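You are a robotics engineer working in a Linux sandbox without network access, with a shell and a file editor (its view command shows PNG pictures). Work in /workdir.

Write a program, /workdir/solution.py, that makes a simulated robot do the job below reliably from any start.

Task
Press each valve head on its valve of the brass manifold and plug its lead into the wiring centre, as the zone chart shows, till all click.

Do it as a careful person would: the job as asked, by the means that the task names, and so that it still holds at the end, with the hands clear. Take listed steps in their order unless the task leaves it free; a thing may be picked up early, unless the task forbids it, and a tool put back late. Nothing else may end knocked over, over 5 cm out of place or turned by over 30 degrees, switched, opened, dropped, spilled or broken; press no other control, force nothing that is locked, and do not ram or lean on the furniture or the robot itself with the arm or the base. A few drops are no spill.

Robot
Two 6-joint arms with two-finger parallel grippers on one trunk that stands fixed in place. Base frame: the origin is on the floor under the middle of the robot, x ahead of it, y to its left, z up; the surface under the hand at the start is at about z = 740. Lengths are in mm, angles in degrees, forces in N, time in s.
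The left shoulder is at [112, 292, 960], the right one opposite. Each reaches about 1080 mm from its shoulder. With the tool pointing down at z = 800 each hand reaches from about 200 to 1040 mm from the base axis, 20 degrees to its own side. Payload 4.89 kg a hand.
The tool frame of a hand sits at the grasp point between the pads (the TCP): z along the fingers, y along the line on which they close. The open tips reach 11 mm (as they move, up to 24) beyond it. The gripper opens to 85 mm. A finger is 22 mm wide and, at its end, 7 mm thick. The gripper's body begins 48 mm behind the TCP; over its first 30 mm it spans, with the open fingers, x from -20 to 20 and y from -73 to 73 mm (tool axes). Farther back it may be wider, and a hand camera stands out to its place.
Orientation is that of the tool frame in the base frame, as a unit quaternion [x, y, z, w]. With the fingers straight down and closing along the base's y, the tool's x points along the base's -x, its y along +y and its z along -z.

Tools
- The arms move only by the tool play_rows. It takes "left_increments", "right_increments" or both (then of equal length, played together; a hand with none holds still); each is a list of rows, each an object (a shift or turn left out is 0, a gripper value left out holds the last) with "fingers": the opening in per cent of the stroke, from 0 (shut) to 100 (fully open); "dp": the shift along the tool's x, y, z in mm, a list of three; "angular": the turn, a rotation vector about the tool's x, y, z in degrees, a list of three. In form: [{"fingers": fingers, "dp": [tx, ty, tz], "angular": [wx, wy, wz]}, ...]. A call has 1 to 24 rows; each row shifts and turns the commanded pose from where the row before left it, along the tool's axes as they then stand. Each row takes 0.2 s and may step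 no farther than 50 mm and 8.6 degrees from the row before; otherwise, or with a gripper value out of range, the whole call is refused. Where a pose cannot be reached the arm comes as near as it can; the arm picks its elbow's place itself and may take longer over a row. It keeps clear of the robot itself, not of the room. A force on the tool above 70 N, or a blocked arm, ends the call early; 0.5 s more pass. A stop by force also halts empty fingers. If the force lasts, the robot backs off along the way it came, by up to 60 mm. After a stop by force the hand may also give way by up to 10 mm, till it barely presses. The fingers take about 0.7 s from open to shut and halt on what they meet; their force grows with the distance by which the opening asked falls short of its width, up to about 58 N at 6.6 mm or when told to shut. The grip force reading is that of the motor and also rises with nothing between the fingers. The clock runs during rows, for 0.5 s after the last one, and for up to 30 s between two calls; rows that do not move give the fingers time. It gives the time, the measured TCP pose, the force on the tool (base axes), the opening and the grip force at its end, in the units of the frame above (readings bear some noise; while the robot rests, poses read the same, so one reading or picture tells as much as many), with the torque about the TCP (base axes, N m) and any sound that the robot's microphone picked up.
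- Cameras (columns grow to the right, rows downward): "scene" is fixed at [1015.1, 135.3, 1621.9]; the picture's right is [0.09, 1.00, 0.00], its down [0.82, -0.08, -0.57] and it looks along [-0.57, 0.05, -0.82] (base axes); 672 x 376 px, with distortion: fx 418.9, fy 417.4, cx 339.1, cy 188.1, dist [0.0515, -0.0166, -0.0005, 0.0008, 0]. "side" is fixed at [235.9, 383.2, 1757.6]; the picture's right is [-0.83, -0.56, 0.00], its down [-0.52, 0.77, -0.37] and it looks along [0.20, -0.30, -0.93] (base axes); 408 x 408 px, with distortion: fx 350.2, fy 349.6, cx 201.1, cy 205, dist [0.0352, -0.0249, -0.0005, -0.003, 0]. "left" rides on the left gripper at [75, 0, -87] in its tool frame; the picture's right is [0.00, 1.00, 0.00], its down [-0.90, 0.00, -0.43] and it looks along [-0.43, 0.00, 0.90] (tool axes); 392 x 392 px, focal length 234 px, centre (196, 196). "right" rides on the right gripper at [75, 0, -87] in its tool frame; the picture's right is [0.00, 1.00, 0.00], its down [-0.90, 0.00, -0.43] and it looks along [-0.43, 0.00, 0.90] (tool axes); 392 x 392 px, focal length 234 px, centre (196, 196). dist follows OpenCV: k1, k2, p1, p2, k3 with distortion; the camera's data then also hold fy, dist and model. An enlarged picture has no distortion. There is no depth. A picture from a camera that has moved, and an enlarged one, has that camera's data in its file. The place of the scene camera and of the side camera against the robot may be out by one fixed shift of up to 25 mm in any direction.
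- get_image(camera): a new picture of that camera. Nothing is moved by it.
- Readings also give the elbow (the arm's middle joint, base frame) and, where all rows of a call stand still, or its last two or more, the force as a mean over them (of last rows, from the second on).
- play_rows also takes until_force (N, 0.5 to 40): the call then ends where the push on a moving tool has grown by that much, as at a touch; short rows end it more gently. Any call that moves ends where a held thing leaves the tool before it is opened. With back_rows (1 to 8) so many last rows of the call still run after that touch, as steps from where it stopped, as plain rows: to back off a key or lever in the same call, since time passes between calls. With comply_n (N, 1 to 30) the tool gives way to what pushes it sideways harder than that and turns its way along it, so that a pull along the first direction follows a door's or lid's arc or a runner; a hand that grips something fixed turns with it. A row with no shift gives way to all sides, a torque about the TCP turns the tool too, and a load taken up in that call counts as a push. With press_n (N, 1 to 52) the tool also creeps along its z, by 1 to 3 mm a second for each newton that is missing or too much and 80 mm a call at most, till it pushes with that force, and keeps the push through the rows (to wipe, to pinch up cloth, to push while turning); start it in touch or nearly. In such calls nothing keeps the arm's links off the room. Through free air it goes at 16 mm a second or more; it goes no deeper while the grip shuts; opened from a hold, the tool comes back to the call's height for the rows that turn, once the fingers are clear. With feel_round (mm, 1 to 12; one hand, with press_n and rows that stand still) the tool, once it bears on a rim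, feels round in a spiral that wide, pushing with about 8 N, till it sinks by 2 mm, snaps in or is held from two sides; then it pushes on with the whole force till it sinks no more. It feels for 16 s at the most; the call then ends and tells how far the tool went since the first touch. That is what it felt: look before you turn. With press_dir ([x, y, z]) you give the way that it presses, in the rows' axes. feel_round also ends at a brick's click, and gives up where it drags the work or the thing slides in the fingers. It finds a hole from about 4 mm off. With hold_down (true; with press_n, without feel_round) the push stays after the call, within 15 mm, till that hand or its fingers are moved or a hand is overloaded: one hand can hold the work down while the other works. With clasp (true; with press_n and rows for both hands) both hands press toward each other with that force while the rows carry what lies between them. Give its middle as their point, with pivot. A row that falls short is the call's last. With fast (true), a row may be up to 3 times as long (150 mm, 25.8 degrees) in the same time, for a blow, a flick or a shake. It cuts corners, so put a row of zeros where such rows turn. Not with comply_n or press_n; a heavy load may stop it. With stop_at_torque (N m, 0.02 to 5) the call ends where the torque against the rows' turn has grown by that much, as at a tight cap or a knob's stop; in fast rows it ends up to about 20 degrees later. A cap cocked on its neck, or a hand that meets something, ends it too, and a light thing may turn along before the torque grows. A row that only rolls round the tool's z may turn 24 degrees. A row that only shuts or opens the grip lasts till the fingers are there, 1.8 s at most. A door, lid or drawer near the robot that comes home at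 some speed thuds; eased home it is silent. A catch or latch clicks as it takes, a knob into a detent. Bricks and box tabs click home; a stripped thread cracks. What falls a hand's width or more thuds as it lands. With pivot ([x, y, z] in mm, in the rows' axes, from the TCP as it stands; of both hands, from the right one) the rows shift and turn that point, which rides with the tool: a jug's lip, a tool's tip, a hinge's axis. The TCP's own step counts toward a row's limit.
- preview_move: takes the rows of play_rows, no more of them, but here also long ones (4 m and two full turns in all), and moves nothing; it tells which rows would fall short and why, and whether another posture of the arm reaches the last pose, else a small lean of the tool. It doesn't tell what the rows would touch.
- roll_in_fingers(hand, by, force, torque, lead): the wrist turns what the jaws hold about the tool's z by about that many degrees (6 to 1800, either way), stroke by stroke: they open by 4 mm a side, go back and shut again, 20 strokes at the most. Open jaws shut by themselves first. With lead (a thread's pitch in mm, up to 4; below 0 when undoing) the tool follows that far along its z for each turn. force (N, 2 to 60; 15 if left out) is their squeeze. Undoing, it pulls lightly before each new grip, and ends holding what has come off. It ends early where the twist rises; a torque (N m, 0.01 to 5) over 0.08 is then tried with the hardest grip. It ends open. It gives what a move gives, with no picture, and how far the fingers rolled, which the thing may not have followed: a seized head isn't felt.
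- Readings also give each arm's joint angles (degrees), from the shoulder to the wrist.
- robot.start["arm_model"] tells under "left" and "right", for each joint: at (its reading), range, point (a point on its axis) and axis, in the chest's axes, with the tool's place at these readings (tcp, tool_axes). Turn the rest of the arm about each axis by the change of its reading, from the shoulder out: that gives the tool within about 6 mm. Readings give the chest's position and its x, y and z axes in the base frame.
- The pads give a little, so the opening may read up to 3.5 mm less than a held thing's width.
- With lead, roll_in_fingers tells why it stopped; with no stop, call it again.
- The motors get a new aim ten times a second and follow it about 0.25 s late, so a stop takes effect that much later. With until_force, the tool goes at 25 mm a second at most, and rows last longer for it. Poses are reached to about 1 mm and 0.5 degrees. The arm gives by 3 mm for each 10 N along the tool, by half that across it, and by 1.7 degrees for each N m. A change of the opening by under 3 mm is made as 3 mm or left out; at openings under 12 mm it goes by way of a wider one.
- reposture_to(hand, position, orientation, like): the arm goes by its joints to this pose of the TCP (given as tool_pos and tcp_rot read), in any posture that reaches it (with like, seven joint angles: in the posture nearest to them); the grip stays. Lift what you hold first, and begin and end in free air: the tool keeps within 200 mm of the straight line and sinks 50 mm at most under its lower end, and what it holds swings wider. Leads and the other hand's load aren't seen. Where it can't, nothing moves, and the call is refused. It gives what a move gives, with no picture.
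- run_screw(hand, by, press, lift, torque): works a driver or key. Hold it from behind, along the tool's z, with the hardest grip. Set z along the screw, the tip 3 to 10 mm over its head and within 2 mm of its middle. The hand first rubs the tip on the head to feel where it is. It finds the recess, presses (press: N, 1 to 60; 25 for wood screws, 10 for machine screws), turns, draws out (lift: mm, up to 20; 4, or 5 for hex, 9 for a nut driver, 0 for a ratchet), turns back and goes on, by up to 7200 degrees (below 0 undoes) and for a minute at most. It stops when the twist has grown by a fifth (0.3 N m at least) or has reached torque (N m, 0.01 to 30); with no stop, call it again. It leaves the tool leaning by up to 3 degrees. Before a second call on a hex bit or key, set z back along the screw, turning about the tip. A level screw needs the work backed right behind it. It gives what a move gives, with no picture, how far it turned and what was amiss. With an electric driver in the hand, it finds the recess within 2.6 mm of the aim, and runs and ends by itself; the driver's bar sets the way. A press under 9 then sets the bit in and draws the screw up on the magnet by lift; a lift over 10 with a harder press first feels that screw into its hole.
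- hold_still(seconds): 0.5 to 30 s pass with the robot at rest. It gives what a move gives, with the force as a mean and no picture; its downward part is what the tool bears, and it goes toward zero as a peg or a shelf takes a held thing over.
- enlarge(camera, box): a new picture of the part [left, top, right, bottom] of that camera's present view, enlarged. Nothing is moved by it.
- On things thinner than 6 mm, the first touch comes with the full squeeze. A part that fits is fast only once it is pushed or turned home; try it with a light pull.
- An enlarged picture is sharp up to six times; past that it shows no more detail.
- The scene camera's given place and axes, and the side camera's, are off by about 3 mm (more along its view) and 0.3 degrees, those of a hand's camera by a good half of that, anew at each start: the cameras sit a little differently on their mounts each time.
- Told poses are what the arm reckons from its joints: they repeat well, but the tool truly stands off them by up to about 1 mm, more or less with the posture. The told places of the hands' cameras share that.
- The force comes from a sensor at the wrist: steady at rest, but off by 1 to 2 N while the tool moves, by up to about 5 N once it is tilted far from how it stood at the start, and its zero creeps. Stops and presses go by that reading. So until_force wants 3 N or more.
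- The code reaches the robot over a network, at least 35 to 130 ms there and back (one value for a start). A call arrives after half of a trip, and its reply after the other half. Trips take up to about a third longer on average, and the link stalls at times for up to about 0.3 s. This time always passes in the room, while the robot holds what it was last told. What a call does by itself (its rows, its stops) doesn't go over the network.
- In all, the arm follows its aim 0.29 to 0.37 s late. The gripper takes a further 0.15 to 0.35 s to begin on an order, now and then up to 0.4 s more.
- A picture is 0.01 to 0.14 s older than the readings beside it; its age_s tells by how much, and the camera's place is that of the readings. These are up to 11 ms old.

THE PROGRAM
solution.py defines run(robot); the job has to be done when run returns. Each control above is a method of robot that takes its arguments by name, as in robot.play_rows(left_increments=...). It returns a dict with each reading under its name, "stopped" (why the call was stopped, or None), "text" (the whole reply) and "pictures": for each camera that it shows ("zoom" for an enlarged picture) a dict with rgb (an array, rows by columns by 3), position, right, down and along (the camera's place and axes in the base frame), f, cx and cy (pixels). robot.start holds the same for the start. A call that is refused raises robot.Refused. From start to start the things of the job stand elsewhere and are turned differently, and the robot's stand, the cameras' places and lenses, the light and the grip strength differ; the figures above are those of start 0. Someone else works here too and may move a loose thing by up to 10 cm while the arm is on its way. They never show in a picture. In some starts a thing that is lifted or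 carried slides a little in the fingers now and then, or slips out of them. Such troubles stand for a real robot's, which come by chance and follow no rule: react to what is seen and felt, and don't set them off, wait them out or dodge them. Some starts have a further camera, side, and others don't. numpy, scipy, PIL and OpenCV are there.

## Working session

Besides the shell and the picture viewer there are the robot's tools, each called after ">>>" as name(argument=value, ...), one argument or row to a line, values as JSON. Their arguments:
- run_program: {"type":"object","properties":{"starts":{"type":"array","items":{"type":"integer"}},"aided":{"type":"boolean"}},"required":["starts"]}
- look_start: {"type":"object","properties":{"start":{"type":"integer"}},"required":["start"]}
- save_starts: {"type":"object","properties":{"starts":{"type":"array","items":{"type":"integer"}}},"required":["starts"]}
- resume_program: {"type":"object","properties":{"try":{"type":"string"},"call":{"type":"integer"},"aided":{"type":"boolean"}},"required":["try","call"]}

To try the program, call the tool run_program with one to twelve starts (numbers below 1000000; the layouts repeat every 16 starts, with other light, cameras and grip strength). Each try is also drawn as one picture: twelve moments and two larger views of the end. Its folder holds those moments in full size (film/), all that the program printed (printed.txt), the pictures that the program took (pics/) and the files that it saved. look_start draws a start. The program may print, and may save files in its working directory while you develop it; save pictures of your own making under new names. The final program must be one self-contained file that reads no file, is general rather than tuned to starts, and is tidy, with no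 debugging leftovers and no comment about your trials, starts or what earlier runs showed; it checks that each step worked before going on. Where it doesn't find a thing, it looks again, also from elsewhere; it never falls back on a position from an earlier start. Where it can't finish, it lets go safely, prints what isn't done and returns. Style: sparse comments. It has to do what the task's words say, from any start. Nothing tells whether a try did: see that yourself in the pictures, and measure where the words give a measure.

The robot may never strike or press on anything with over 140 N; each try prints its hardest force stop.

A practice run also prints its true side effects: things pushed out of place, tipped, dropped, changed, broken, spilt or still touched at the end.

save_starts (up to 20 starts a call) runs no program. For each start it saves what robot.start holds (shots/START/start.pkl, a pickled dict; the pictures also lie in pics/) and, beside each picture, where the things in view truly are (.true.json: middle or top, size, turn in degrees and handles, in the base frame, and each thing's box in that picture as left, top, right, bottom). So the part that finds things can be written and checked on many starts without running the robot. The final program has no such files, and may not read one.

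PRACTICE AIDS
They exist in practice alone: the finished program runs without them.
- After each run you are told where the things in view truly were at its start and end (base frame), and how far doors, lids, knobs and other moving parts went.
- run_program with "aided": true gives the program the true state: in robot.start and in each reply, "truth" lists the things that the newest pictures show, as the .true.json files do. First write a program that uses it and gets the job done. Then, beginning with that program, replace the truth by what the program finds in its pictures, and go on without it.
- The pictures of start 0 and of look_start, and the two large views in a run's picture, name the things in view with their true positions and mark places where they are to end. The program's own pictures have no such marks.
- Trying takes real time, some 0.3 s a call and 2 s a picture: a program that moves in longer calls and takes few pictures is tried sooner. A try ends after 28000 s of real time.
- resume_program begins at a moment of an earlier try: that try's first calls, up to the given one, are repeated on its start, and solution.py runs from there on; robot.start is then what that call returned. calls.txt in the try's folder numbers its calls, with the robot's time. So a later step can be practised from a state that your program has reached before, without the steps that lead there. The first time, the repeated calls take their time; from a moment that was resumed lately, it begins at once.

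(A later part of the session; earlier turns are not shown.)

View /workdir/tmp/scenes0.png

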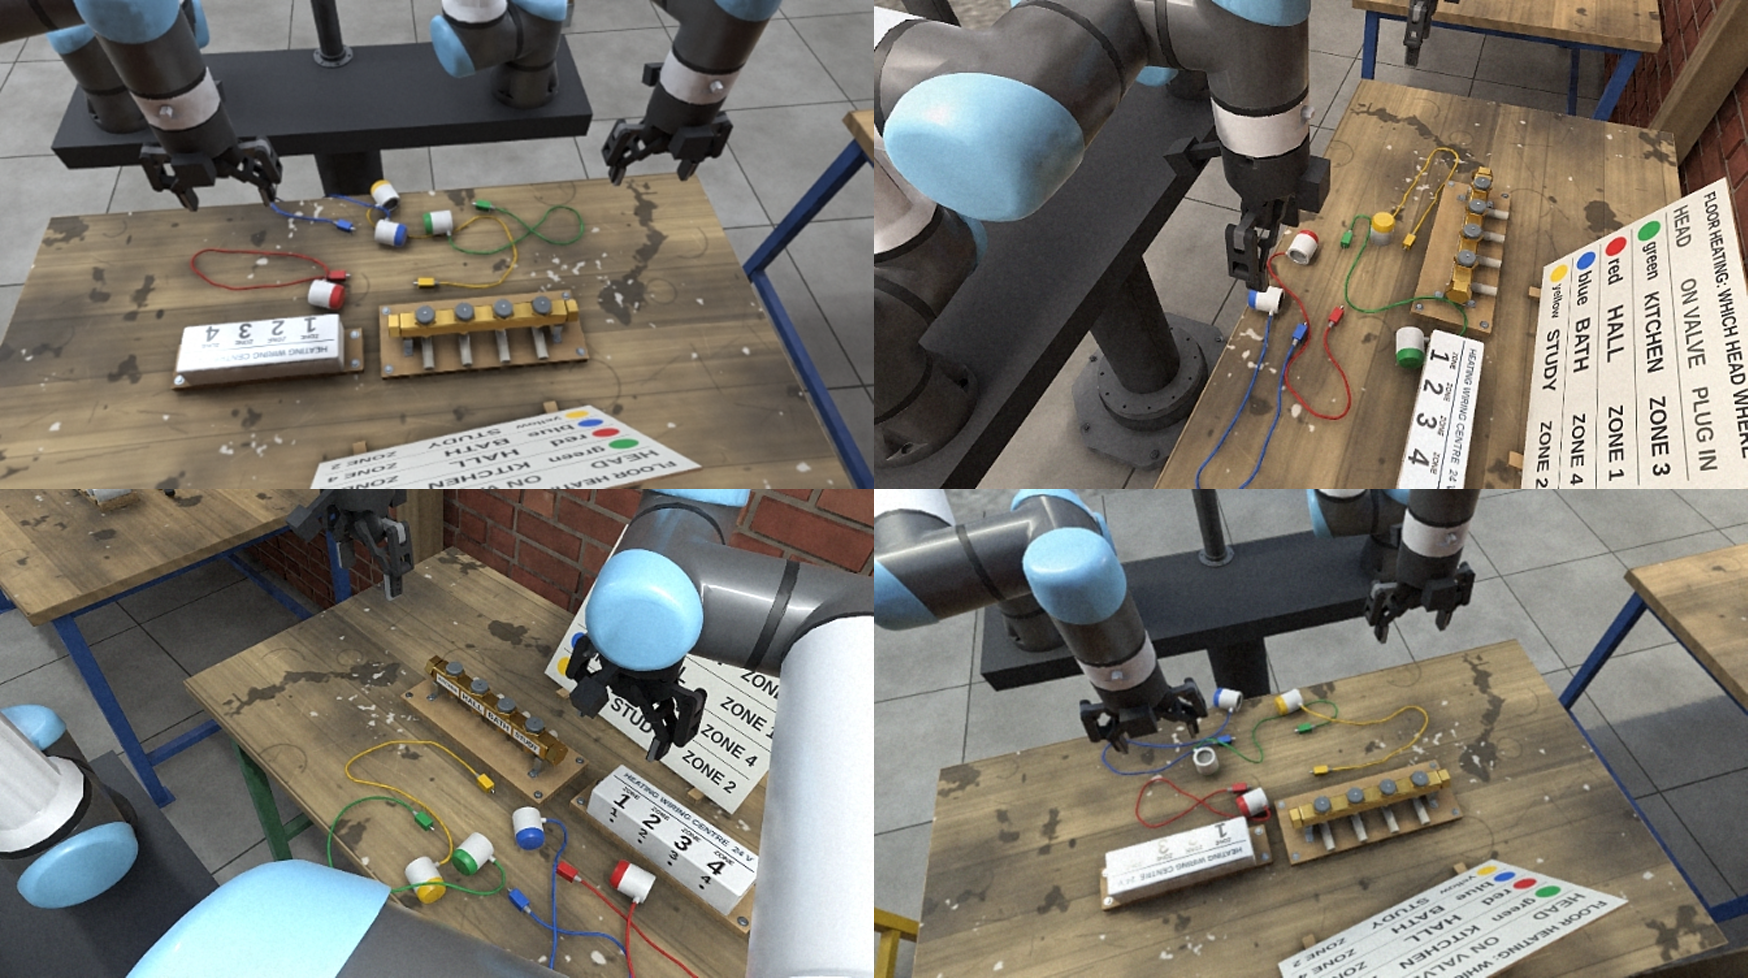

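View /workdir/tmp/scenes1.png

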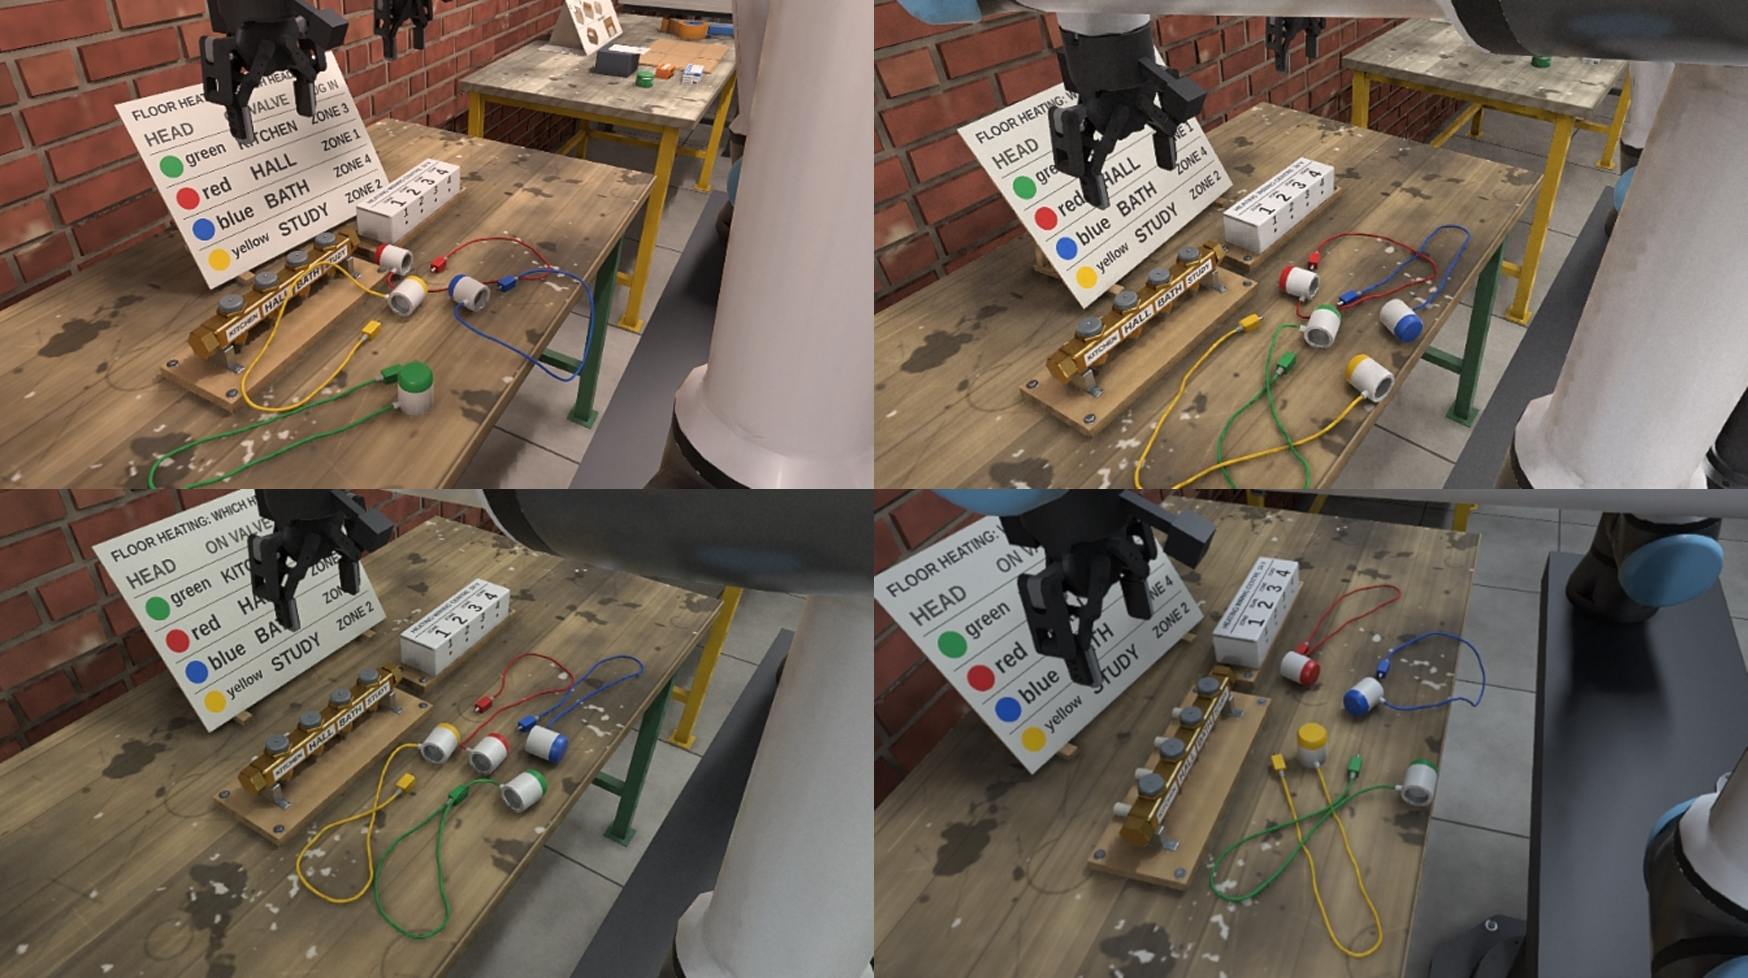

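View /workdir/tmp/scenes2.png

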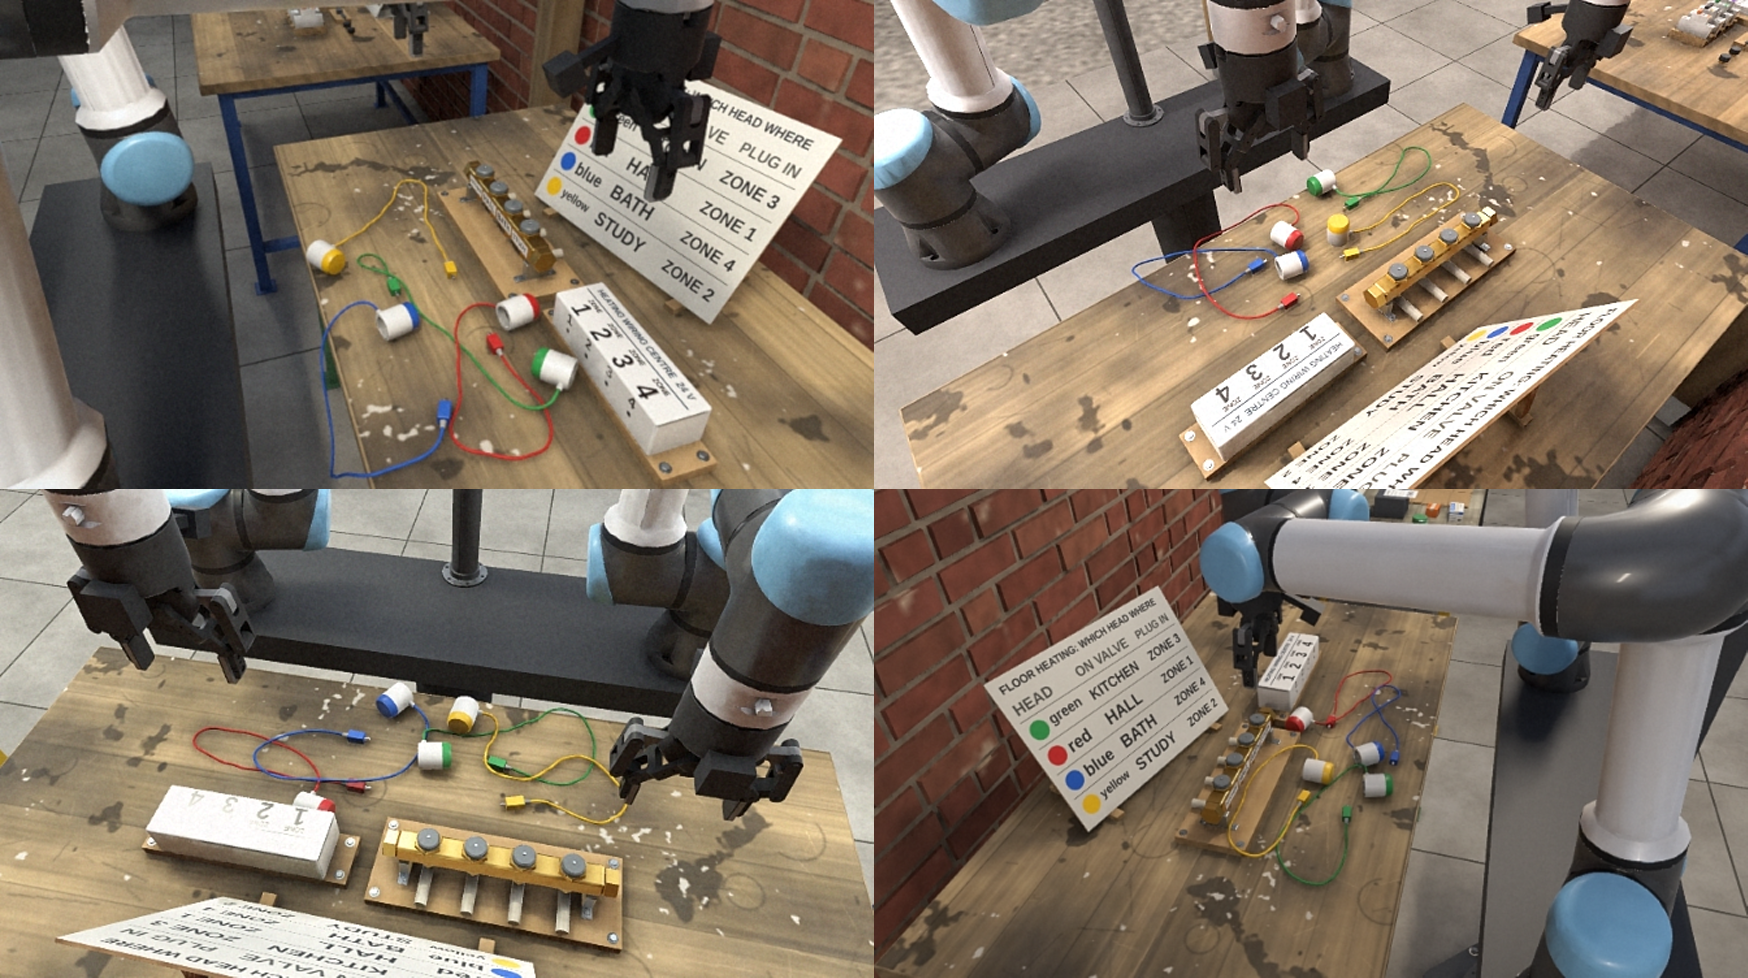

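View /workdir/tmp/scenes3.png

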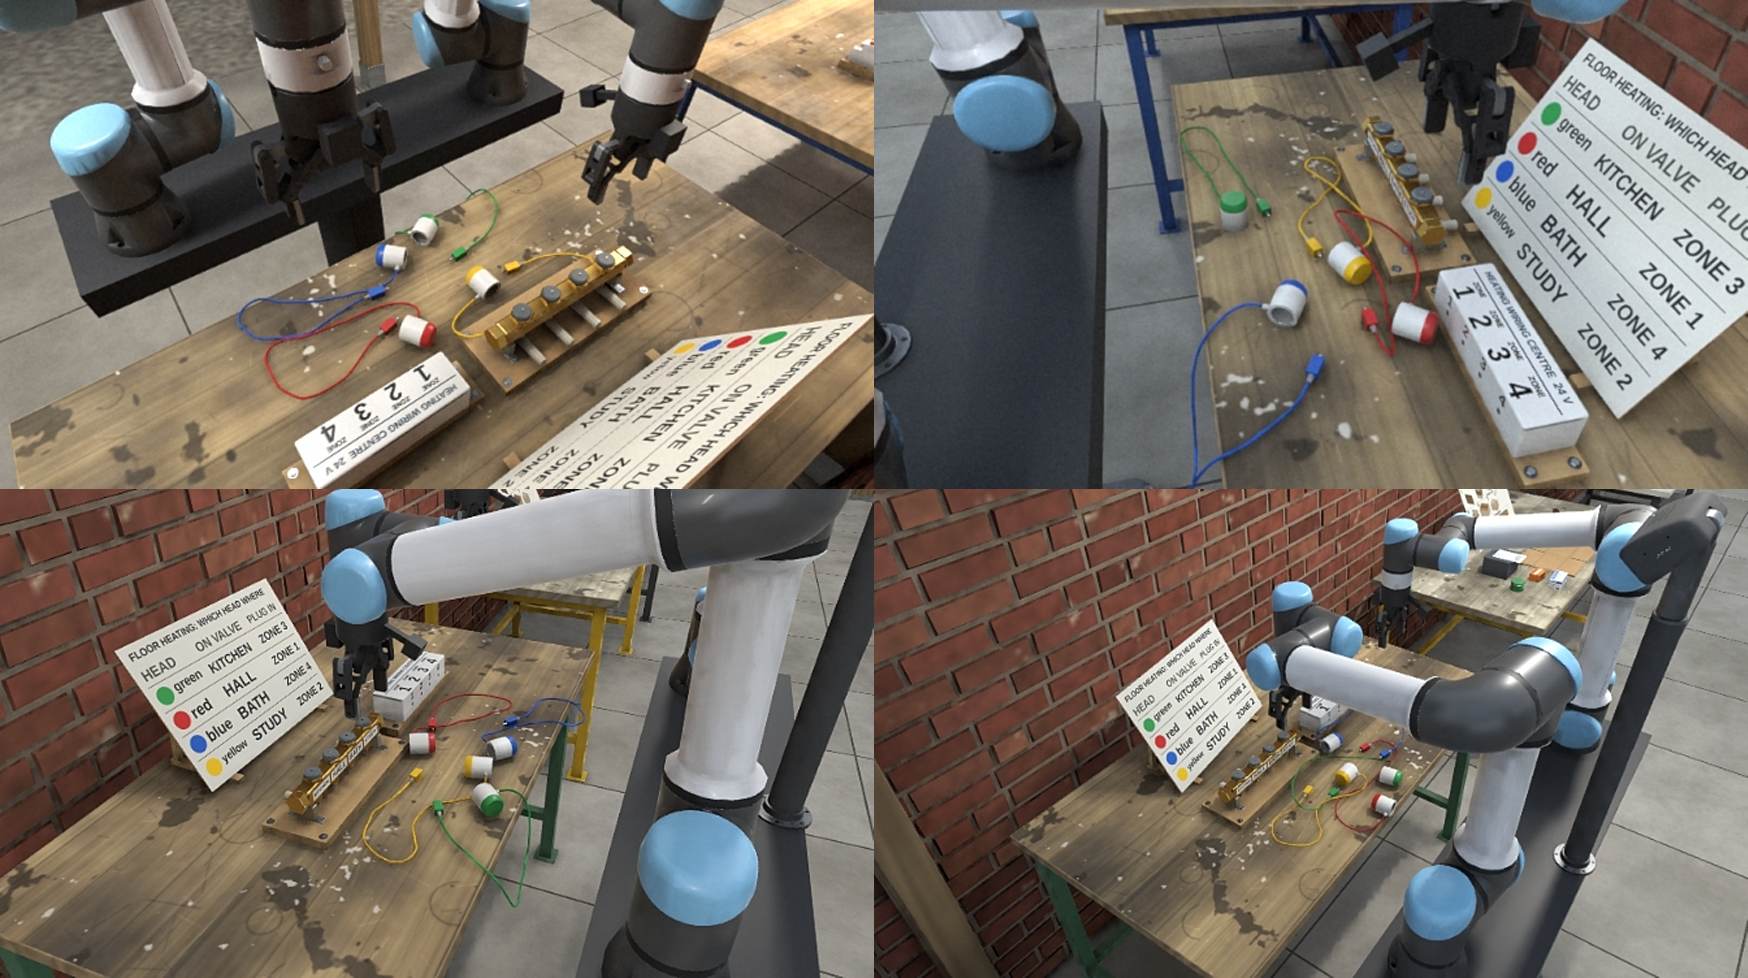

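```bash
cd /workdir; cat > tmp/t.py <<'E'
import json,glob
for s in range(16):
    th={}
    for f in glob.glob(f'shots/{s}/pics/*.true.json'):
        for t in json.load(open(f))['things']: th[t['name']]=t
    print(s)
    for n in sorted(th):
        t=th[n]
        if 'lead' in n: continue
        print('  ',n,t['centre'],'yaw',t.get('yaw'),'tilt',t.get('tilt'),t.get('foot_top_z'), {k:v for k,v in t.items() if k not in('name','centre','yaw','tilt','foot_top_z','box','size')} or '')
E
python3 tmp/t.py
```

```text
0
   blue valve head [409.0, 109.0, 762.0] yaw -21.0 tilt 90 [738.0, 785.0] 
   blue zone plug [374.0, 18.0, 748.0] yaw -28.0 tilt 90 [740.0, 756.0] 
   green valve head [392.0, 198.0, 761.0] yaw 1.0 tilt 91 [736.0, 787.0] 
   green zone plug [349.0, 294.0, 748.0] yaw 159.0 tilt 90 [740.0, 756.0] 
   red valve head [532.0, -9.0, 761.0] yaw 158.0 tilt 90 [736.0, 787.0] 
   red zone plug [487.0, 7.0, 748.0] yaw -2.0 tilt 90 [740.0, 756.0] 
   yellow valve head [315.0, 101.0, 762.0] yaw 114.0 tilt 90 [739.0, 784.0] 
   yellow zone plug [517.0, 166.0, 748.0] yaw 175.0 tilt 90 [740.0, 756.0] 
1
   blue valve head [425.0, -75.0, 761.0] yaw -85.0 tilt 90 [738.0, 785.0] 
   blue zone plug [499.0, -114.0, 748.0] yaw -6.0 tilt 90 [740.0, 756.0] 
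   green valve head [674.0, -91.0, 761.0] yaw -166.0 tilt 90 [740.0, 783.0] 
   green zone plug [513.0, 106.0, 748.0] yaw 180.0 tilt 90 [740.0, 756.0] 
   red valve head [446.0, 53.0, 761.0] yaw 176.0 tilt 90 [733.0, 790.0] 
   red zone plug [545.0, -64.0, 748.0] yaw -11.0 tilt 90 [740.0, 756.0] 
   yellow valve head [572.0, 138.0, 766.0] yaw 170.0 tilt 0 [740.0, 792.0] 
   yellow zone plug [624.0, 138.0, 748.0] yaw 170.0 tilt 90 [740.0, 756.0] 
2
   blue valve head [560.0, 8.0, 761.0] yaw -40.0 tilt 90 [737.0, 785.0] 
   blue zone plug [467.0, -58.0, 748.0] yaw -5.0 tilt 90 [740.0, 756.0] 
   green valve head [464.0, 34.0, 761.0] yaw -88.0 tilt 91 [736.0, 787.0] 
   green zone plug [458.0, 135.0, 748.0] yaw 180.0 tilt 90 [740.0, 756.0] 
   red valve head [602.0, -151.0, 761.0] yaw 12.0 tilt 90 [740.0, 783.0] 
   red zone plug [552.0, -76.0, 748.0] yaw 8.0 tilt 90 [740.0, 756.0] 
   yellow valve head [386.0, 49.0, 761.0] yaw -15.0 tilt 90 [737.0, 785.0] 
   yellow zone plug [583.0, 121.0, 748.0] yaw 174.0 tilt 90 [740.0, 756.0] 
   zone chart [905.0, 17.0, 876.0] yaw -96.0 tilt 0 [740.0, 1013.0] 
3
   blue valve head [346.0, -60.0, 761.0] yaw -29.0 tilt 90 [740.0, 783.0] 
   blue zone plug [440.0, -88.0, 748.0] yaw -1.0 tilt 90 [740.0, 756.0] 
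   green valve head [494.0, -131.0, 766.0] yaw 124.0 tilt 180 [740.0, 792.0] 
   green zone plug [458.0, 84.0, 748.0] yaw 180.0 tilt 90 [740.0, 756.0] 
   red valve head [604.0, -62.0, 761.0] yaw -169.0 tilt 90 [731.0, 791.0] 
   red zone plug [559.0, -79.0, 748.0] yaw -8.0 tilt 90 [740.0, 756.0] 
   yellow valve head [390.0, 66.0, 761.0] yaw -166.0 tilt 90 [734.0, 789.0] 
   yellow zone plug [566.0, 88.0, 748.0] yaw 172.0 tilt 90 [740.0, 756.0] 
4
   blue valve head [422.0, -74.0, 761.0] yaw -103.0 tilt 90 [737.0, 785.0] 
   blue zone plug [389.0, -142.0, 748.0] yaw -17.0 tilt 90 [740.0, 756.0] 
   green valve head [380.0, 142.0, 766.0] yaw 147.0 tilt 0 [740.0, 792.0] 
   green zone plug [428.0, 122.0, 748.0] yaw 147.0 tilt 90 [740.0, 756.0] 
   red valve head [573.0, -92.0, 761.0] yaw 92.0 tilt 90 [737.0, 786.0] 
   red zone plug [510.0, -134.0, 748.0] yaw 0.0 tilt 90 [740.0, 756.0] 
   yellow valve head [496.0, -21.0, 762.0] yaw 4.0 tilt 90 [739.0, 784.0] 
   yellow zone plug [505.0, 64.0, 748.0] yaw -177.0 tilt 90 [740.0, 756.0] 
   zone chart [809.0, -104.0, 876.0] yaw -98.0 tilt 0 [740.0, 1013.0] 
5
   blue valve head [328.0, -55.0, 761.0] yaw -119.0 tilt 90 [737.0, 785.0] 
   blue zone plug [425.0, -72.0, 748.0] yaw -19.0 tilt 90 [740.0, 756.0] 
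   green valve head [418.0, 15.0, 761.0] yaw -163.0 tilt 90 [737.0, 785.0] 
   green zone plug [429.0, 94.0, 748.0] yaw -176.0 tilt 90 [740.0, 756.0] 
   red valve head [503.0, -51.0, 761.0] yaw 96.0 tilt 90 [732.0, 790.0] 
   red zone plug [523.0, -127.0, 748.0] yaw 20.0 tilt 90 [740.0, 756.0] 
   yellow valve head [316.0, 68.0, 761.0] yaw 75.0 tilt 90 [739.0, 784.0] 
   yellow zone plug [519.0, 56.0, 748.0] yaw 160.0 tilt 90 [740.0, 756.0] 
   zone chart [835.0, -35.0, 876.0] yaw -84.0 tilt 0 [740.0, 1013.0] 
6
   blue valve head [364.0, -90.0, 761.0] yaw -87.0 tilt 90 [738.0, 785.0] 
   blue zone plug [419.0, -128.0, 748.0] yaw -14.0 tilt 90 [740.0, 756.0] 
   green valve head [344.0, 11.0, 761.0] yaw -13.0 tilt 90 [737.0, 785.0] 
   green zone plug [421.0, 63.0, 748.0] yaw 173.0 tilt 90 [740.0, 756.0] 
   red valve head [424.0, -24.0, 761.0] yaw -179.0 tilt 90 [737.0, 785.0] 
   red zone plug [500.0, -128.0, 748.0] yaw -7.0 tilt 90 [740.0, 756.0] 
   yellow valve head [494.0, 1.0, 762.0] yaw 9.0 tilt 90 [737.0, 786.0] 
   yellow zone plug [493.0, 90.0, 748.0] yaw -177.0 tilt 90 [740.0, 756.0] 
   zone chart [866.0, -30.0, 876.0] yaw -91.0 tilt 0 [740.0, 1013.0] 
7
   blue valve head [424.0, -104.0, 761.0] yaw 153.0 tilt 90 [737.0, 785.0] 
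   blue zone plug [408.0, -195.0, 748.0] yaw -5.0 tilt 90 [740.0, 756.0] 
   green valve head [314.0, 43.0, 761.0] yaw -2.0 tilt 90 [737.0, 785.0] 
   green zone plug [406.0, 27.0, 748.0] yaw -180.0 tilt 90 [740.0, 756.0] 
   red valve head [534.0, -145.0, 761.0] yaw -108.0 tilt 90 [737.0, 785.0] 
   red zone plug [550.0, -206.0, 748.0] yaw -7.0 tilt 90 [740.0, 756.0] 
   yellow valve head [472.0, 18.0, 766.0] yaw -149.0 tilt 0 [740.0, 792.0] 
   yellow zone plug [512.0, 52.0, 748.0] yaw -149.0 tilt 90 [740.0, 756.0] 
   zone chart [855.0, -61.0, 876.0] yaw -102.0 tilt 0 [740.0, 1013.0] 
8
   blue valve head [390.0, 44.0, 761.0] yaw -77.0 tilt 90 [737.0, 785.0] 
   blue zone plug [402.0, -126.0, 748.0] yaw -25.0 tilt 90 [740.0, 756.0] 
   green valve head [562.0, -112.0, 761.0] yaw -137.0 tilt 90 [737.0, 785.0] 
   green zone plug [408.0, 134.0, 748.0] yaw 180.0 tilt 90 [740.0, 756.0] 
   red valve head [564.0, 6.0, 761.0] yaw 100.0 tilt 90 [734.0, 789.0] 
   red zone plug [510.0, -34.0, 748.0] yaw 0.0 tilt 90 [740.0, 756.0] 
   yellow valve head [320.0, 227.0, 762.0] yaw 29.0 tilt 90 [739.0, 784.0] 
   yellow zone plug [508.0, 147.0, 748.0] yaw 174.0 tilt 90 [740.0, 756.0] 
9
   blue valve head [456.0, 14.0, 761.0] yaw 165.0 tilt 90 [737.0, 786.0] 
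   blue zone plug [408.0, -34.0, 748.0] yaw 0.0 tilt 90 [740.0, 756.0] 
   green valve head [317.0, 198.0, 761.0] yaw -4.0 tilt 90 [737.0, 785.0] 
   green zone plug [396.0, 218.0, 748.0] yaw 179.0 tilt 90 [740.0, 756.0] 
   red valve head [395.0, 50.0, 761.0] yaw 99.0 tilt 91 [736.0, 787.0] 
   red zone plug [510.0, -34.0, 748.0] yaw 0.0 tilt 90 [740.0, 756.0] 
   yellow valve head [447.0, 134.0, 766.0] yaw 159.0 tilt 0 [740.0, 792.0] 
   yellow zone plug [499.0, 124.0, 748.0] yaw 159.0 tilt 90 [740.0, 756.0] 
   zone chart [808.0, -36.0, 876.0] yaw -94.0 tilt 0 [740.0, 1013.0] 
10
   blue valve head [237.0, -66.0, 761.0] yaw 59.0 tilt 90 [737.0, 785.0] 
   blue zone plug [317.0, -111.0, 748.0] yaw -2.0 tilt 90 [740.0, 756.0] 
   green valve head [339.0, 26.0, 761.0] yaw 12.0 tilt 90 [740.0, 783.0] 
   green zone plug [327.0, 126.0, 748.0] yaw 169.0 tilt 90 [740.0, 756.0] 
   red valve head [472.0, -129.0, 761.0] yaw 171.0 tilt 90 [737.0, 785.0] 
   red zone plug [410.0, -84.0, 748.0] yaw 0.0 tilt 90 [740.0, 756.0] 
   yellow valve head [248.0, 56.0, 762.0] yaw 173.0 tilt 86 [739.0, 785.0] 
   yellow zone plug [394.0, 162.0, 748.0] yaw -162.0 tilt 90 [740.0, 756.0] 
   zone chart [691.0, 0.0, 876.0] yaw -91.0 tilt 0 [740.0, 1013.0] 
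11
   blue valve head [407.0, -83.0, 762.0] yaw -50.0 tilt 90 [739.0, 784.0] 
   blue zone plug [357.0, -101.0, 748.0] yaw -1.0 tilt 90 [740.0, 756.0] 
   green valve head [373.0, 2.0, 761.0] yaw 109.0 tilt 90 [737.0, 785.0] 
   green zone plug [414.0, 79.0, 748.0] yaw -169.0 tilt 90 [740.0, 756.0] 
   red valve head [573.0, -150.0, 761.0] yaw 167.0 tilt 90 [738.0, 785.0] 
   red zone plug [510.0, -184.0, 748.0] yaw 0.0 tilt 90 [740.0, 756.0] 
   yellow valve head [490.0, -7.0, 761.0] yaw -94.0 tilt 91 [736.0, 787.0] 
   yellow zone plug [502.0, 60.0, 748.0] yaw 169.0 tilt 90 [740.0, 756.0] 
   zone chart [854.0, 25.0, 876.0] yaw -104.0 tilt 0 [740.0, 1013.0] 
12
   blue valve head [355.0, -72.0, 761.0] yaw 135.0 tilt 90 [739.0, 784.0] 
   blue zone plug [403.0, -134.0, 748.0] yaw -7.0 tilt 90 [740.0, 756.0] 
   green valve head [331.0, 20.0, 762.0] yaw -147.0 tilt 90 [736.0, 787.0] 
   green zone plug [413.0, 44.0, 748.0] yaw -175.0 tilt 90 [740.0, 756.0] 
   red valve head [523.0, -122.0, 761.0] yaw 122.0 tilt 90 [734.0, 789.0] 
   red zone plug [477.0, -154.0, 748.0] yaw 13.0 tilt 90 [740.0, 756.0] 
   yellow valve head [502.0, 31.0, 761.0] yaw -90.0 tilt 91 [736.0, 787.0] 
   yellow zone plug [499.0, 105.0, 748.0] yaw 170.0 tilt 90 [740.0, 756.0] 
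   zone chart [849.0, 22.0, 876.0] yaw -90.0 tilt 0 [740.0, 1013.0] 
13
   blue valve head [407.0, 9.0, 761.0] yaw -30.0 tilt 90 [740.0, 783.0] 
   blue zone plug [421.0, -96.0, 748.0] yaw -33.0 tilt 90 [740.0, 756.0] 
   green valve head [363.0, 215.0, 766.0] yaw -167.0 tilt 0 [740.0, 792.0] 
   green zone plug [411.0, 236.0, 748.0] yaw -167.0 tilt 90 [740.0, 756.0] 
   red valve head [563.0, -65.0, 762.0] yaw 52.0 tilt 90 [740.0, 783.0] 
   red zone plug [510.0, -34.0, 748.0] yaw 0.0 tilt 90 [740.0, 756.0] 
   yellow valve head [509.0, 64.0, 761.0] yaw -158.0 tilt 90 [739.0, 784.0] 
   yellow zone plug [469.0, 124.0, 748.0] yaw -164.0 tilt 90 [740.0, 756.0] 
   zone chart [801.0, -33.0, 876.0] yaw -88.0 tilt 0 [740.0, 1013.0] 
14
   blue valve head [421.0, -62.0, 761.0] yaw 138.0 tilt 90 [740.0, 783.0] 
   blue zone plug [440.0, -191.0, 748.0] yaw -32.0 tilt 90 [740.0, 756.0] 
   green valve head [392.0, 111.0, 762.0] yaw -135.0 tilt 90 [740.0, 783.0] 
   green zone plug [475.0, 152.0, 748.0] yaw -149.0 tilt 90 [740.0, 756.0] 
   red valve head [579.0, -17.0, 761.0] yaw 117.0 tilt 90 [739.0, 784.0] 
   red zone plug [597.0, -113.0, 748.0] yaw 24.0 tilt 90 [740.0, 756.0] 
   yellow valve head [443.0, 20.0, 761.0] yaw -76.0 tilt 90 [740.0, 783.0] 
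   yellow zone plug [553.0, 74.0, 748.0] yaw 175.0 tilt 90 [740.0, 756.0] 
15
   blue valve head [602.0, -66.0, 761.0] yaw -10.0 tilt 90 [740.0, 783.0] 
   blue zone plug [461.0, -121.0, 748.0] yaw -13.0 tilt 90 [740.0, 756.0] 
   green valve head [395.0, -39.0, 762.0] yaw 99.0 tilt 90 [740.0, 783.0] 
   green zone plug [492.0, 89.0, 748.0] yaw 175.0 tilt 92 [740.0, 757.0] 
   red valve head [360.0, 62.0, 761.0] yaw 95.0 tilt 90 [737.0, 785.0] 
   red zone plug [521.0, -113.0, 748.0] yaw -13.0 tilt 90 [740.0, 756.0] 
   yellow valve head [497.0, 21.0, 761.0] yaw 0.0 tilt 90 [737.0, 785.0] 
   yellow zone plug [551.0, 120.0, 748.0] yaw -170.0 tilt 90 [740.0, 756.0] 
```

```bash
cd /workdir; mkdir -p dev; cat > dev/base.py <<'E'
import time
import numpy as np
import cv2
from scipy.spatial.transform import Rotation as Rot

def unit(v):
    v=np.asarray(v,float); return v/np.linalg.norm(v)
def frame(z,x):
    z=unit(z); x=np.asarray(x,float); x=unit(x-z*(x@z)); return np.column_stack([x,np.cross(z,x),z])
class B:
    def __init__(s,robot):
        s.r=robot; s.last=robot.start
    def pose(s,h):
        return np.array(s.last[h+'_tool_pos'],float),Rot.from_quat(s.last[h+'_tcp_rot']).as_matrix()
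    def rows(s,p0,R0,p,R,step=48,ang=8.3,n=None):
        rv=Rot.from_matrix(R0.T@R).as_rotvec()
        n=n or max(1,int(np.ceil(max(np.linalg.norm(p-p0)/step,np.degrees(np.linalg.norm(rv))/ang))))
        out=[];Rc=R0
        for i in range(n):
            out.append({'dp':(Rc.T@(p-p0)/n).tolist(),'angular':np.degrees(rv/n).tolist()})
            Rc=Rc@Rot.from_rotvec(rv/n).as_matrix()
        return out
    def play(s,h,rows,**k):
        for i in range(0,len(rows),24):
            s.last=s.r.play_rows(**{h+'_increments':rows[i:i+24]},**k)
            if s.last['stopped']: print('STOP',s.last['stopped']); break
        return s.last
    def go(s,h,p,R=None,f=None,step=48,ang=8.3,**k):
        p0,R0=s.pose(h); p=np.array(p,float); R=R0 if R is None else R
        rows=s.rows(p0,R0,p,R,step,ang)
        if f is not None: rows[0]['fingers']=f
        s.play(h,rows,**k)
        p1,R1=s.pose(h)
        print('go',h,p.round(1),'err',(p1-p).round(1),np.degrees(Rot.from_matrix(R1.T@R).magnitude()).round(2),'t',s.last['t'],'F',s.last[h+'_contact_force'],'w',s.last[h+'_gripper_width'],s.last[h+'_joint angles'])
    def campose(s,cam,target,yaw=0):
        # tool pose with the camera at cam, looking at target
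        al=unit(np.array(target,float)-cam)
        right=unit(np.cross([0,0,1.],al)) if abs(al[2])<0.999 else np.array([-np.sin(yaw),np.cos(yaw),0])
        down=np.cross(al,right)
        C=np.column_stack([right,down,al]); Ct=np.column_stack([[0,1,0],unit([-.9026,0,-.4305]),unit([-.4305,0,.9026])])
        R=C@Ct.T
        return np.array(cam,float)-R@np.array([75,0,-87.]),R
E
cat > dev/e1.py <<'E'
def run(robot):
    b=B(robot)
    print([a for a in dir(robot) if not a.startswith('_')])
    print(robot.start.keys())
    p,R=b.campose(np.array([470,-150,860.]),[600,-150,770])
    b.go('right',p+[0,0,100],R)
    print(b.last['text'],b.last.keys(),b.last['pictures'].keys())
    t=time.time()
    r=robot.get_image(camera='right'); print(r['text'],r.keys(),time.time()-t)
    print({k:v for k,v in r['pictures']['right'].items() if k!='rgb'})
    b.go('right',p+[0,0,30],R)
    r=robot.get_image(camera='right')
    r=robot.enlarge(camera='right',box=[130,100,260,230]); print(r['text'])
    print({k:(v if k!='rgb' else v.shape) for k,v in r['pictures']['zoom'].items()})
    D=frame([0,0,-1],[-1,0,0])
    b.go('right',[500,0,850],D)
    r=robot.get_image(camera='right')
    r=robot.enlarge(camera='right',box=[130,100,290,260])
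    b.go('right',[500,-250,1000],D)
    p,R=b.campose(np.array([480,170,930.]),[630,170,810])
    b.go('left',p,R)
    r=robot.get_image(camera='left')
    r=robot.enlarge(camera='left',box=[130,130,260,260])
    p,R=b.campose(np.array([520,50,1050.]),[860,50,900])
    b.go('left',p,R)
    r=robot.get_image(camera='left')
    r=robot.enlarge(camera='left',box=[0,0,392,392])
    print(r['text'])
    print({k:(v if k!='rgb' else v.shape) for k,v in r['pictures']['zoom'].items()})
    r=robot.preview_move(left_increments=[{'dp':[0,0,-600]},{'dp':[-900,0,0]}]); print(r)
E
cat dev/base.py dev/e1.py > solution.py
```

```text
(no output)
```

>>> run_program(
  starts=[0],
  aided=true,
)

```text
start 0: the program ran to its end; ended at 12 s after 16 calls; force stops 0; side effects: none; picture: runs/002_start0/film.png
truly, at the start (base frame, mm): green valve lead middle [416.0, 373.0, 745.0]; green valve head middle [392.0, 198.0, 761.0], turned 1.0 degrees; green zone plug middle [349.0, 294.0, 748.0], turned 159.0 degrees; red valve lead middle [454.0, -135.0, 744.0]; red valve head middle [532.0, -9.0, 761.0], turned 158.0 degrees; red zone plug middle [487.0, 7.0, 748.0], turned -2.0 degrees; blue valve lead middle [298.0, -46.0, 727.0]; blue valve head middle [409.0, 109.0, 762.0], turned -21.0 degrees; blue zone plug middle [374.0, 18.0, 748.0], turned -28.0 degrees; yellow valve lead middle [434.0, 231.0, 745.0]; yellow valve head middle [315.0, 101.0, 762.0], turned 114.0 degrees; yellow zone plug middle [517.0, 166.0, 748.0], turned 175.0 degrees
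truly, at the end (base frame, mm): green valve lead middle [416.0, 373.0, 745.0]; green valve head middle [392.0, 198.0, 761.0], turned 1.0 degrees; green zone plug middle [349.0, 294.0, 748.0], turned 159.0 degrees; red valve lead middle [454.0, -135.0, 744.0]; red valve head middle [532.0, -9.0, 761.0], turned 158.0 degrees; red zone plug middle [487.0, 7.0, 748.0], turned -2.0 degrees; blue valve lead middle [298.0, -46.0, 727.0]; blue valve head middle [409.0, 109.0, 762.0], turned -21.0 degrees; blue zone plug middle [374.0, 18.0, 748.0], turned -28.0 degrees; yellow valve lead middle [434.0, 231.0, 745.0]; yellow valve head middle [315.0, 101.0, 762.0], turned 114.0 degrees; yellow zone plug middle [517.0, 166.0, 748.0], turned 175.0 degrees; zone chart middle [855.0, 201.0, 876.0], turned -84.0 degrees
96.0, 'cy': 196.0, 'age_s': 0.042, 'rgb': (392, 392, 3)}
{'stopped': None, 'text': 'left hand would fall short: row 2 (row 2: joint 3 at its end (1 is at the shoulder); short by 738.0 mm and 0.0 degrees; no clear posture reaches the last pose from here)', 'left hand would fall short': 'row 2 (row 2: joint 3 at its end (1 is at the shoulder); short by 738.0 mm and 0.0 degrees; no clear posture reaches the last pose from here)', 'truth': [{'name': 'green valve lead', 'centre': [416.0, 373.0, 745.0], 'corners': [[373.0, 473.0, 742.0], [419.0, 217.0, 756.0], [445.0, 227.0, 751.0], [436.0, 470.0, 742.0]], 'top_z': 756.0}, {'name': 'green valve head', 'centre': [392.0, 198.0, 761.0], 'size': [43.0, 43.0, 52.0], 'yaw': 1.0, 'tilt': 91, 'foot_top_z': [736.0, 787.0]}, {'name': 'green zone plug', 'centre': [349.0, 294.0, 748.0], 'size': [16.0, 16.0, 48.0], 'yaw': 159.0, 'tilt': 90, 'foot_top_z': [740.0, 756.0]}, {'name': 'red valve lead', 'centre': [454.0, -135.0, 744.0], 'corners':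 [[405.0, -250.0, 742.0], [441.0, -257.0, 744.0], [499.0, -16.0, 756.0], [464.0, -18.0, 750.0]], 'top_z': 756.0}, {'name': 'red valve head', 'centre': [532.0, -9.0, 761.0], 'size': [43.0, 43.0, 52.0], 'yaw': 158.0, 'tilt': 90, 'foot_top_z': [736.0, 787.0]}, {'name': 'red zone plug', 'centre': [487.0, 7.0, 748.0], 'size': [16.0, 16.0, 48.0], 'yaw': -2.0, 'tilt': 90, 'foot_top_z': [740.0, 756.0]}, {'name': 'blue valve lead', 'centre': [298.0, -46.0, 727.0], 'corners': [[235.0, -124.0, 672.0], [271.0, -140.0, 730.0], [376.0, 103.0, 764.0], [363.0, 105.0, 766.0]], 'top_z': 769.0}, {'name': 'blue valve head', 'centre': [409.0, 109.0, 762.0], 'size': [43.0, 43.0, 52.0], 'yaw': -21.0, 'tilt': 90, 'foot_top_z': [738.0, 785.0]}, {'name': 'blue zone plug', 'centre': [374.0, 18.0, 748.0], 'size': [16.0, 16.0, 48.0], 'yaw': -28.0, 'tilt': 90, 'foot_top_z': [740.0, 756.0]}, {'name': 'yellow valve lead', 'centre': [434.0, 231.0, 745.0], 'corners': [[347.0, 73.0, 763.0], [371.0, 69.0, 755.0], [524.0, 301.0, 742.0], [389.0, 325.0, 742.0]], 'top_z': 763.0}, {'name': 'yellow valve head', 'centre': [315.0, 101.0, 762.0], 'size': [43.0, 43.0, 52.0], 'yaw': 114.0, 'tilt': 90, 'foot_top_z': [739.0, 784.0]}, {'name': 'yellow zone plug', 'centre': [517.0, 166.0, 748.0], 'size': [16.0, 16.0, 48.0], 'yaw': 175.0, 'tilt': 90, 'foot_top_z': [740.0, 756.0]}, {'name': 'zone chart', 'centre': [855.0, 201.0, 876.0], 'size': [420.0, 172.0, 273.0], 'yaw': -84.0, 'tilt': 0, 'foot_top_z': [740.0, 1013.0]}], 'pictures': {}}
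```

```bash
cd /workdir; ls -R runs/002_start0 | head -60; cut -c1-420 runs/002_start0/printed.txt | head -70; cut -c1-200 runs/002_start0/calls.txt
```

```text
runs/002_start0:
calls.txt
film
film.png
pics
printed.txt
solution.py

runs/002_start0/film:
00_0s.png
01_0s.png
02_0s.png
03_7s.png
04_7s.png
05_7s.png
06_7s.png
07_7s.png
08_7s.png
09_12s.png
10_12s.png
11_12s.png

runs/002_start0/pics:
000_left.json
000_left.png
000_right.json
000_right.png
000_scene.json
000_scene.png
000_side.json
000_side.png
002_right.json
002_right.png
004_right.json
004_right.png
005_zoom.json
005_zoom.png
007_right.json
007_right.png
008_zoom.json
008_zoom.png
012_left.json
012_left.png
013_zoom.json
013_zoom.png
015_left.json
015_left.png
016_zoom.json
016_zoom.png
['Refused', 'start']
dict_keys(['stopped', 'text', 't', 'left_tool_pos', 'left_tcp_rot', 'left_contact_force', 'left_torque', 'left_gripper_width', 'left_gripper_force', 'left_joint angles', 'left_elbow', 'right_tool_pos', 'right_tcp_rot', 'right_contact_force', 'right_torque', 'right_gripper_width', 'right_gripper_force', 'right_joint angles', 'right_elbow', 'chest position', 'chest axes', 'truth', 'pictures', 'arm_model'])
go right [ 578.3 -150.   921.8] err [-0.6  0.4  0.4] 0.27 t 1.5 F [0.5, 0.5, 1.2] w 85.2 [18.0, 14.5, 0.0, 122.5, 165.6, 98.6, 15.7]
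t: 1.5
left_tool_pos: [549.4, 472.8, 1045.3]
left_tcp_rot: [0.001, 1.0, -0.001, -0.001]
left_contact_force: [-0.1, -0.8, 0.3]
left_torque: [0.11, -0.04, -0.01]
left_gripper_width: 85.2
left_gripper_force: 0.0
left_joint angles: [-22.0, -0.7, 0.0, 105.2, 104.3, 89.9, -22.1]
left_elbow: [57.1, 411.0, 1384.8]
right_tool_pos: [577.7, -149.6, 922.2]
right_tcp_rot: [0.0, 0.967, 0.002, 0.256]
right_contact_force: [0.5, 0.5, 1.2]
right_torque: [-0.05, 0.15, -0.04]
right_gripper_width: 85.2
right_gripper_force: 0.0
right_joint angles: [18.0, 14.5, 0.0, 122.5, 165.6, 98.6, 15.7]
right_elbow: [159.0, -381.0, 1370.8]
right joints allow a turn about the tool's z of: [160.0, -190.0]
chest position: [-0.1, -0.2, 959.8]
chest axes: [[1.0, -0.0001, 0.0], [0.0001, 1.0, 0.0], [0.0, 0.0, 1.0]] dict_keys(['stopped', 'text', 't', 'left_tool_pos', 'left_tcp_rot', 'left_contact_force', 'left_torque', 'left_gripper_width', 'left_gripper_force', 'left_joint angles', 'left_elbow', 'right_tool_pos', 'right_tcp_rot', 'right_contact_force', 'right_torque', 'right_gripper_width', 'right_gripper_force', 'right_joint angles', 'right_elbow', "right j
taken dict_keys(['stopped', 'text', 'taken', 'truth', 'pictures']) 0.39641451835632324
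{'position': array([ 469.1, -150.2,  961.3]), 'right': array([-0.0016,  1.    ,  0.0022]), 'down': array([ 5.707e-01, -8.000e-04,  8.212e-01]), 'along': array([ 0.8212,  0.0026, -0.5707]), 'f': 233.5, 'cx': 196.0, 'cy': 196.0, 'age_s': 0.033}
go right [ 578.3 -150.   851.8] err [ 0.5 -0.4 -0.7] 0.12 t 2.8 F [0.1, 0.4, 2.2] w 85.2 [17.9, 23.8, 0.0, 125.1, 177.4, 98.7, 15.6]
3.01 times; it has an f, cx and cy of its own
{'position': array([ 469.6, -150.7,  890.3]), 'right': array([-0.0011,  1.    ,  0.0014]), 'down': array([ 5.704e-01, -5.000e-04,  8.214e-01]), 'along': array([ 0.8214,  0.0017, -0.5704]), 'f': 703.9, 'cx': 199.0, 'cy': 289.5, 'age_s': 0.026, 'rgb': (392, 392, 3)}
go right [500.   0. 850.] err [-0.5 -0.1  0.1] 0.49 t 4.5 F [0.5, 0.0, -0.2] w 85.2 [31.2, 26.5, 0.0, 102.8, 129.5, 90.6, 31.2]
go right [ 500. -250. 1000.] err [ 0.4  0.2 -0.7] 0.16 t 6.8 F [0.2, 0.5, 0.6] w 85.2 [4.6, -1.6, 0.0, 113.0, 111.3, 89.9, 4.6]
go left [585.4 170.  884.4] err [-0.4  0.1 -0.2] 0.14 t 9.3 F [-0.1, 0.3, 0.2] w 85.2 [14.8, 18.1, 0.0, 122.8, 165.9, 96.4, 13.5]
go left [ 633.6   50.  1032.9] err [ 0.3 -0.3 -0. ] 0.37 t 11.3 F [0.4, 0.9, -0.3] w 85.2 [27.8, 17.8, 0.0, 104.3, 159.2, 108.0, 21.8]
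1.00 times; it has an f, cx and cy of its own
{'position': array([ 520.1,   49.1, 1050.4]), 'right': array([-0.0023,  1.    ,  0.0051]), 'down': array([ 0.405 , -0.0037,  0.9143]), 'along': array([ 0.9143,  0.0041, -0.405 ]), 'f': 233.5, 'cx': 196.0, 'cy': 196.0, 'age_s': 0.042, 'rgb': (392, 392, 3)}
{'stopped': None, 'text': 'left hand would fall short: row 2 (row 2: joint 3 at its end (1 is at the shoulder); short by 738.0 mm and 0.0 degrees; no clear posture reaches the last pose from here)', 'left hand would fall short': 'row 2 (row 2: joint 3 at its end (1 is at the shoulder); short by 738.0 mm and 0.0 degrees; no clear posture reaches the last pose from here)', 'truth': [{'name': 'green valve lead', 'centre
1 1.5 s play_rows
2 1.6 s get_image
3 2.8 s play_rows
4 2.9 s get_image
5 3.0 s enlarge
6 4.5 s play_rows
7 4.6 s get_image
8 4.7 s enlarge
9 6.8 s play_rows
10 9.3 s play_rows
11 9.3 s get_image
12 9.4 s enlarge
13 11.3 s play_rows
14 11.4 s get_image
15 11.5 s enlarge
16 11.6 s preview_move
```

```bash
cd /workdir; cat > dev/mont.py <<'E'
import sys,cv2,numpy as np
# usage: mont.py out cols scale rot files...
out,cols,sc,rot=sys.argv[1],int(sys.argv[2]),float(sys.argv[3]),int(sys.argv[4])
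ims=[]
for f in sys.argv[5:]:
    i=cv2.imread(f)
    if rot: i=i[::-1,::-1]
    i=cv2.resize(i,None,fx=sc,fy=sc,interpolation=cv2.INTER_CUBIC if sc>1 else cv2.INTER_AREA)
    cv2.putText(i,f.split('/')[-1][:-4],(3,12),0,0.45,(255,0,255),1)
    ims.append(i)
H=max(i.shape[0] for i in ims);W=max(i.shape[1] for i in ims)
ims=[cv2.copyMakeBorder(i,0,H-i.shape[0],0,W-i.shape[1],0) for i in ims]
while len(ims)%cols: ims.append(np.zeros_like(ims[0]))
cv2.imwrite(out,np.vstack([np.hstack(ims[k:k+cols]) for k in range(0,len(ims),cols)]))
E
P=runs/002_start0/pics; python3 dev/mont.py tmp/a.png 3 1.5 1 $P/004_right.png $P/005_zoom.png $P/007_right.png $P/008_zoom.png $P/012_left.png $P/013_zoom.png $P/015_left.png $P/002_right.png
```

```text
(no output)
```

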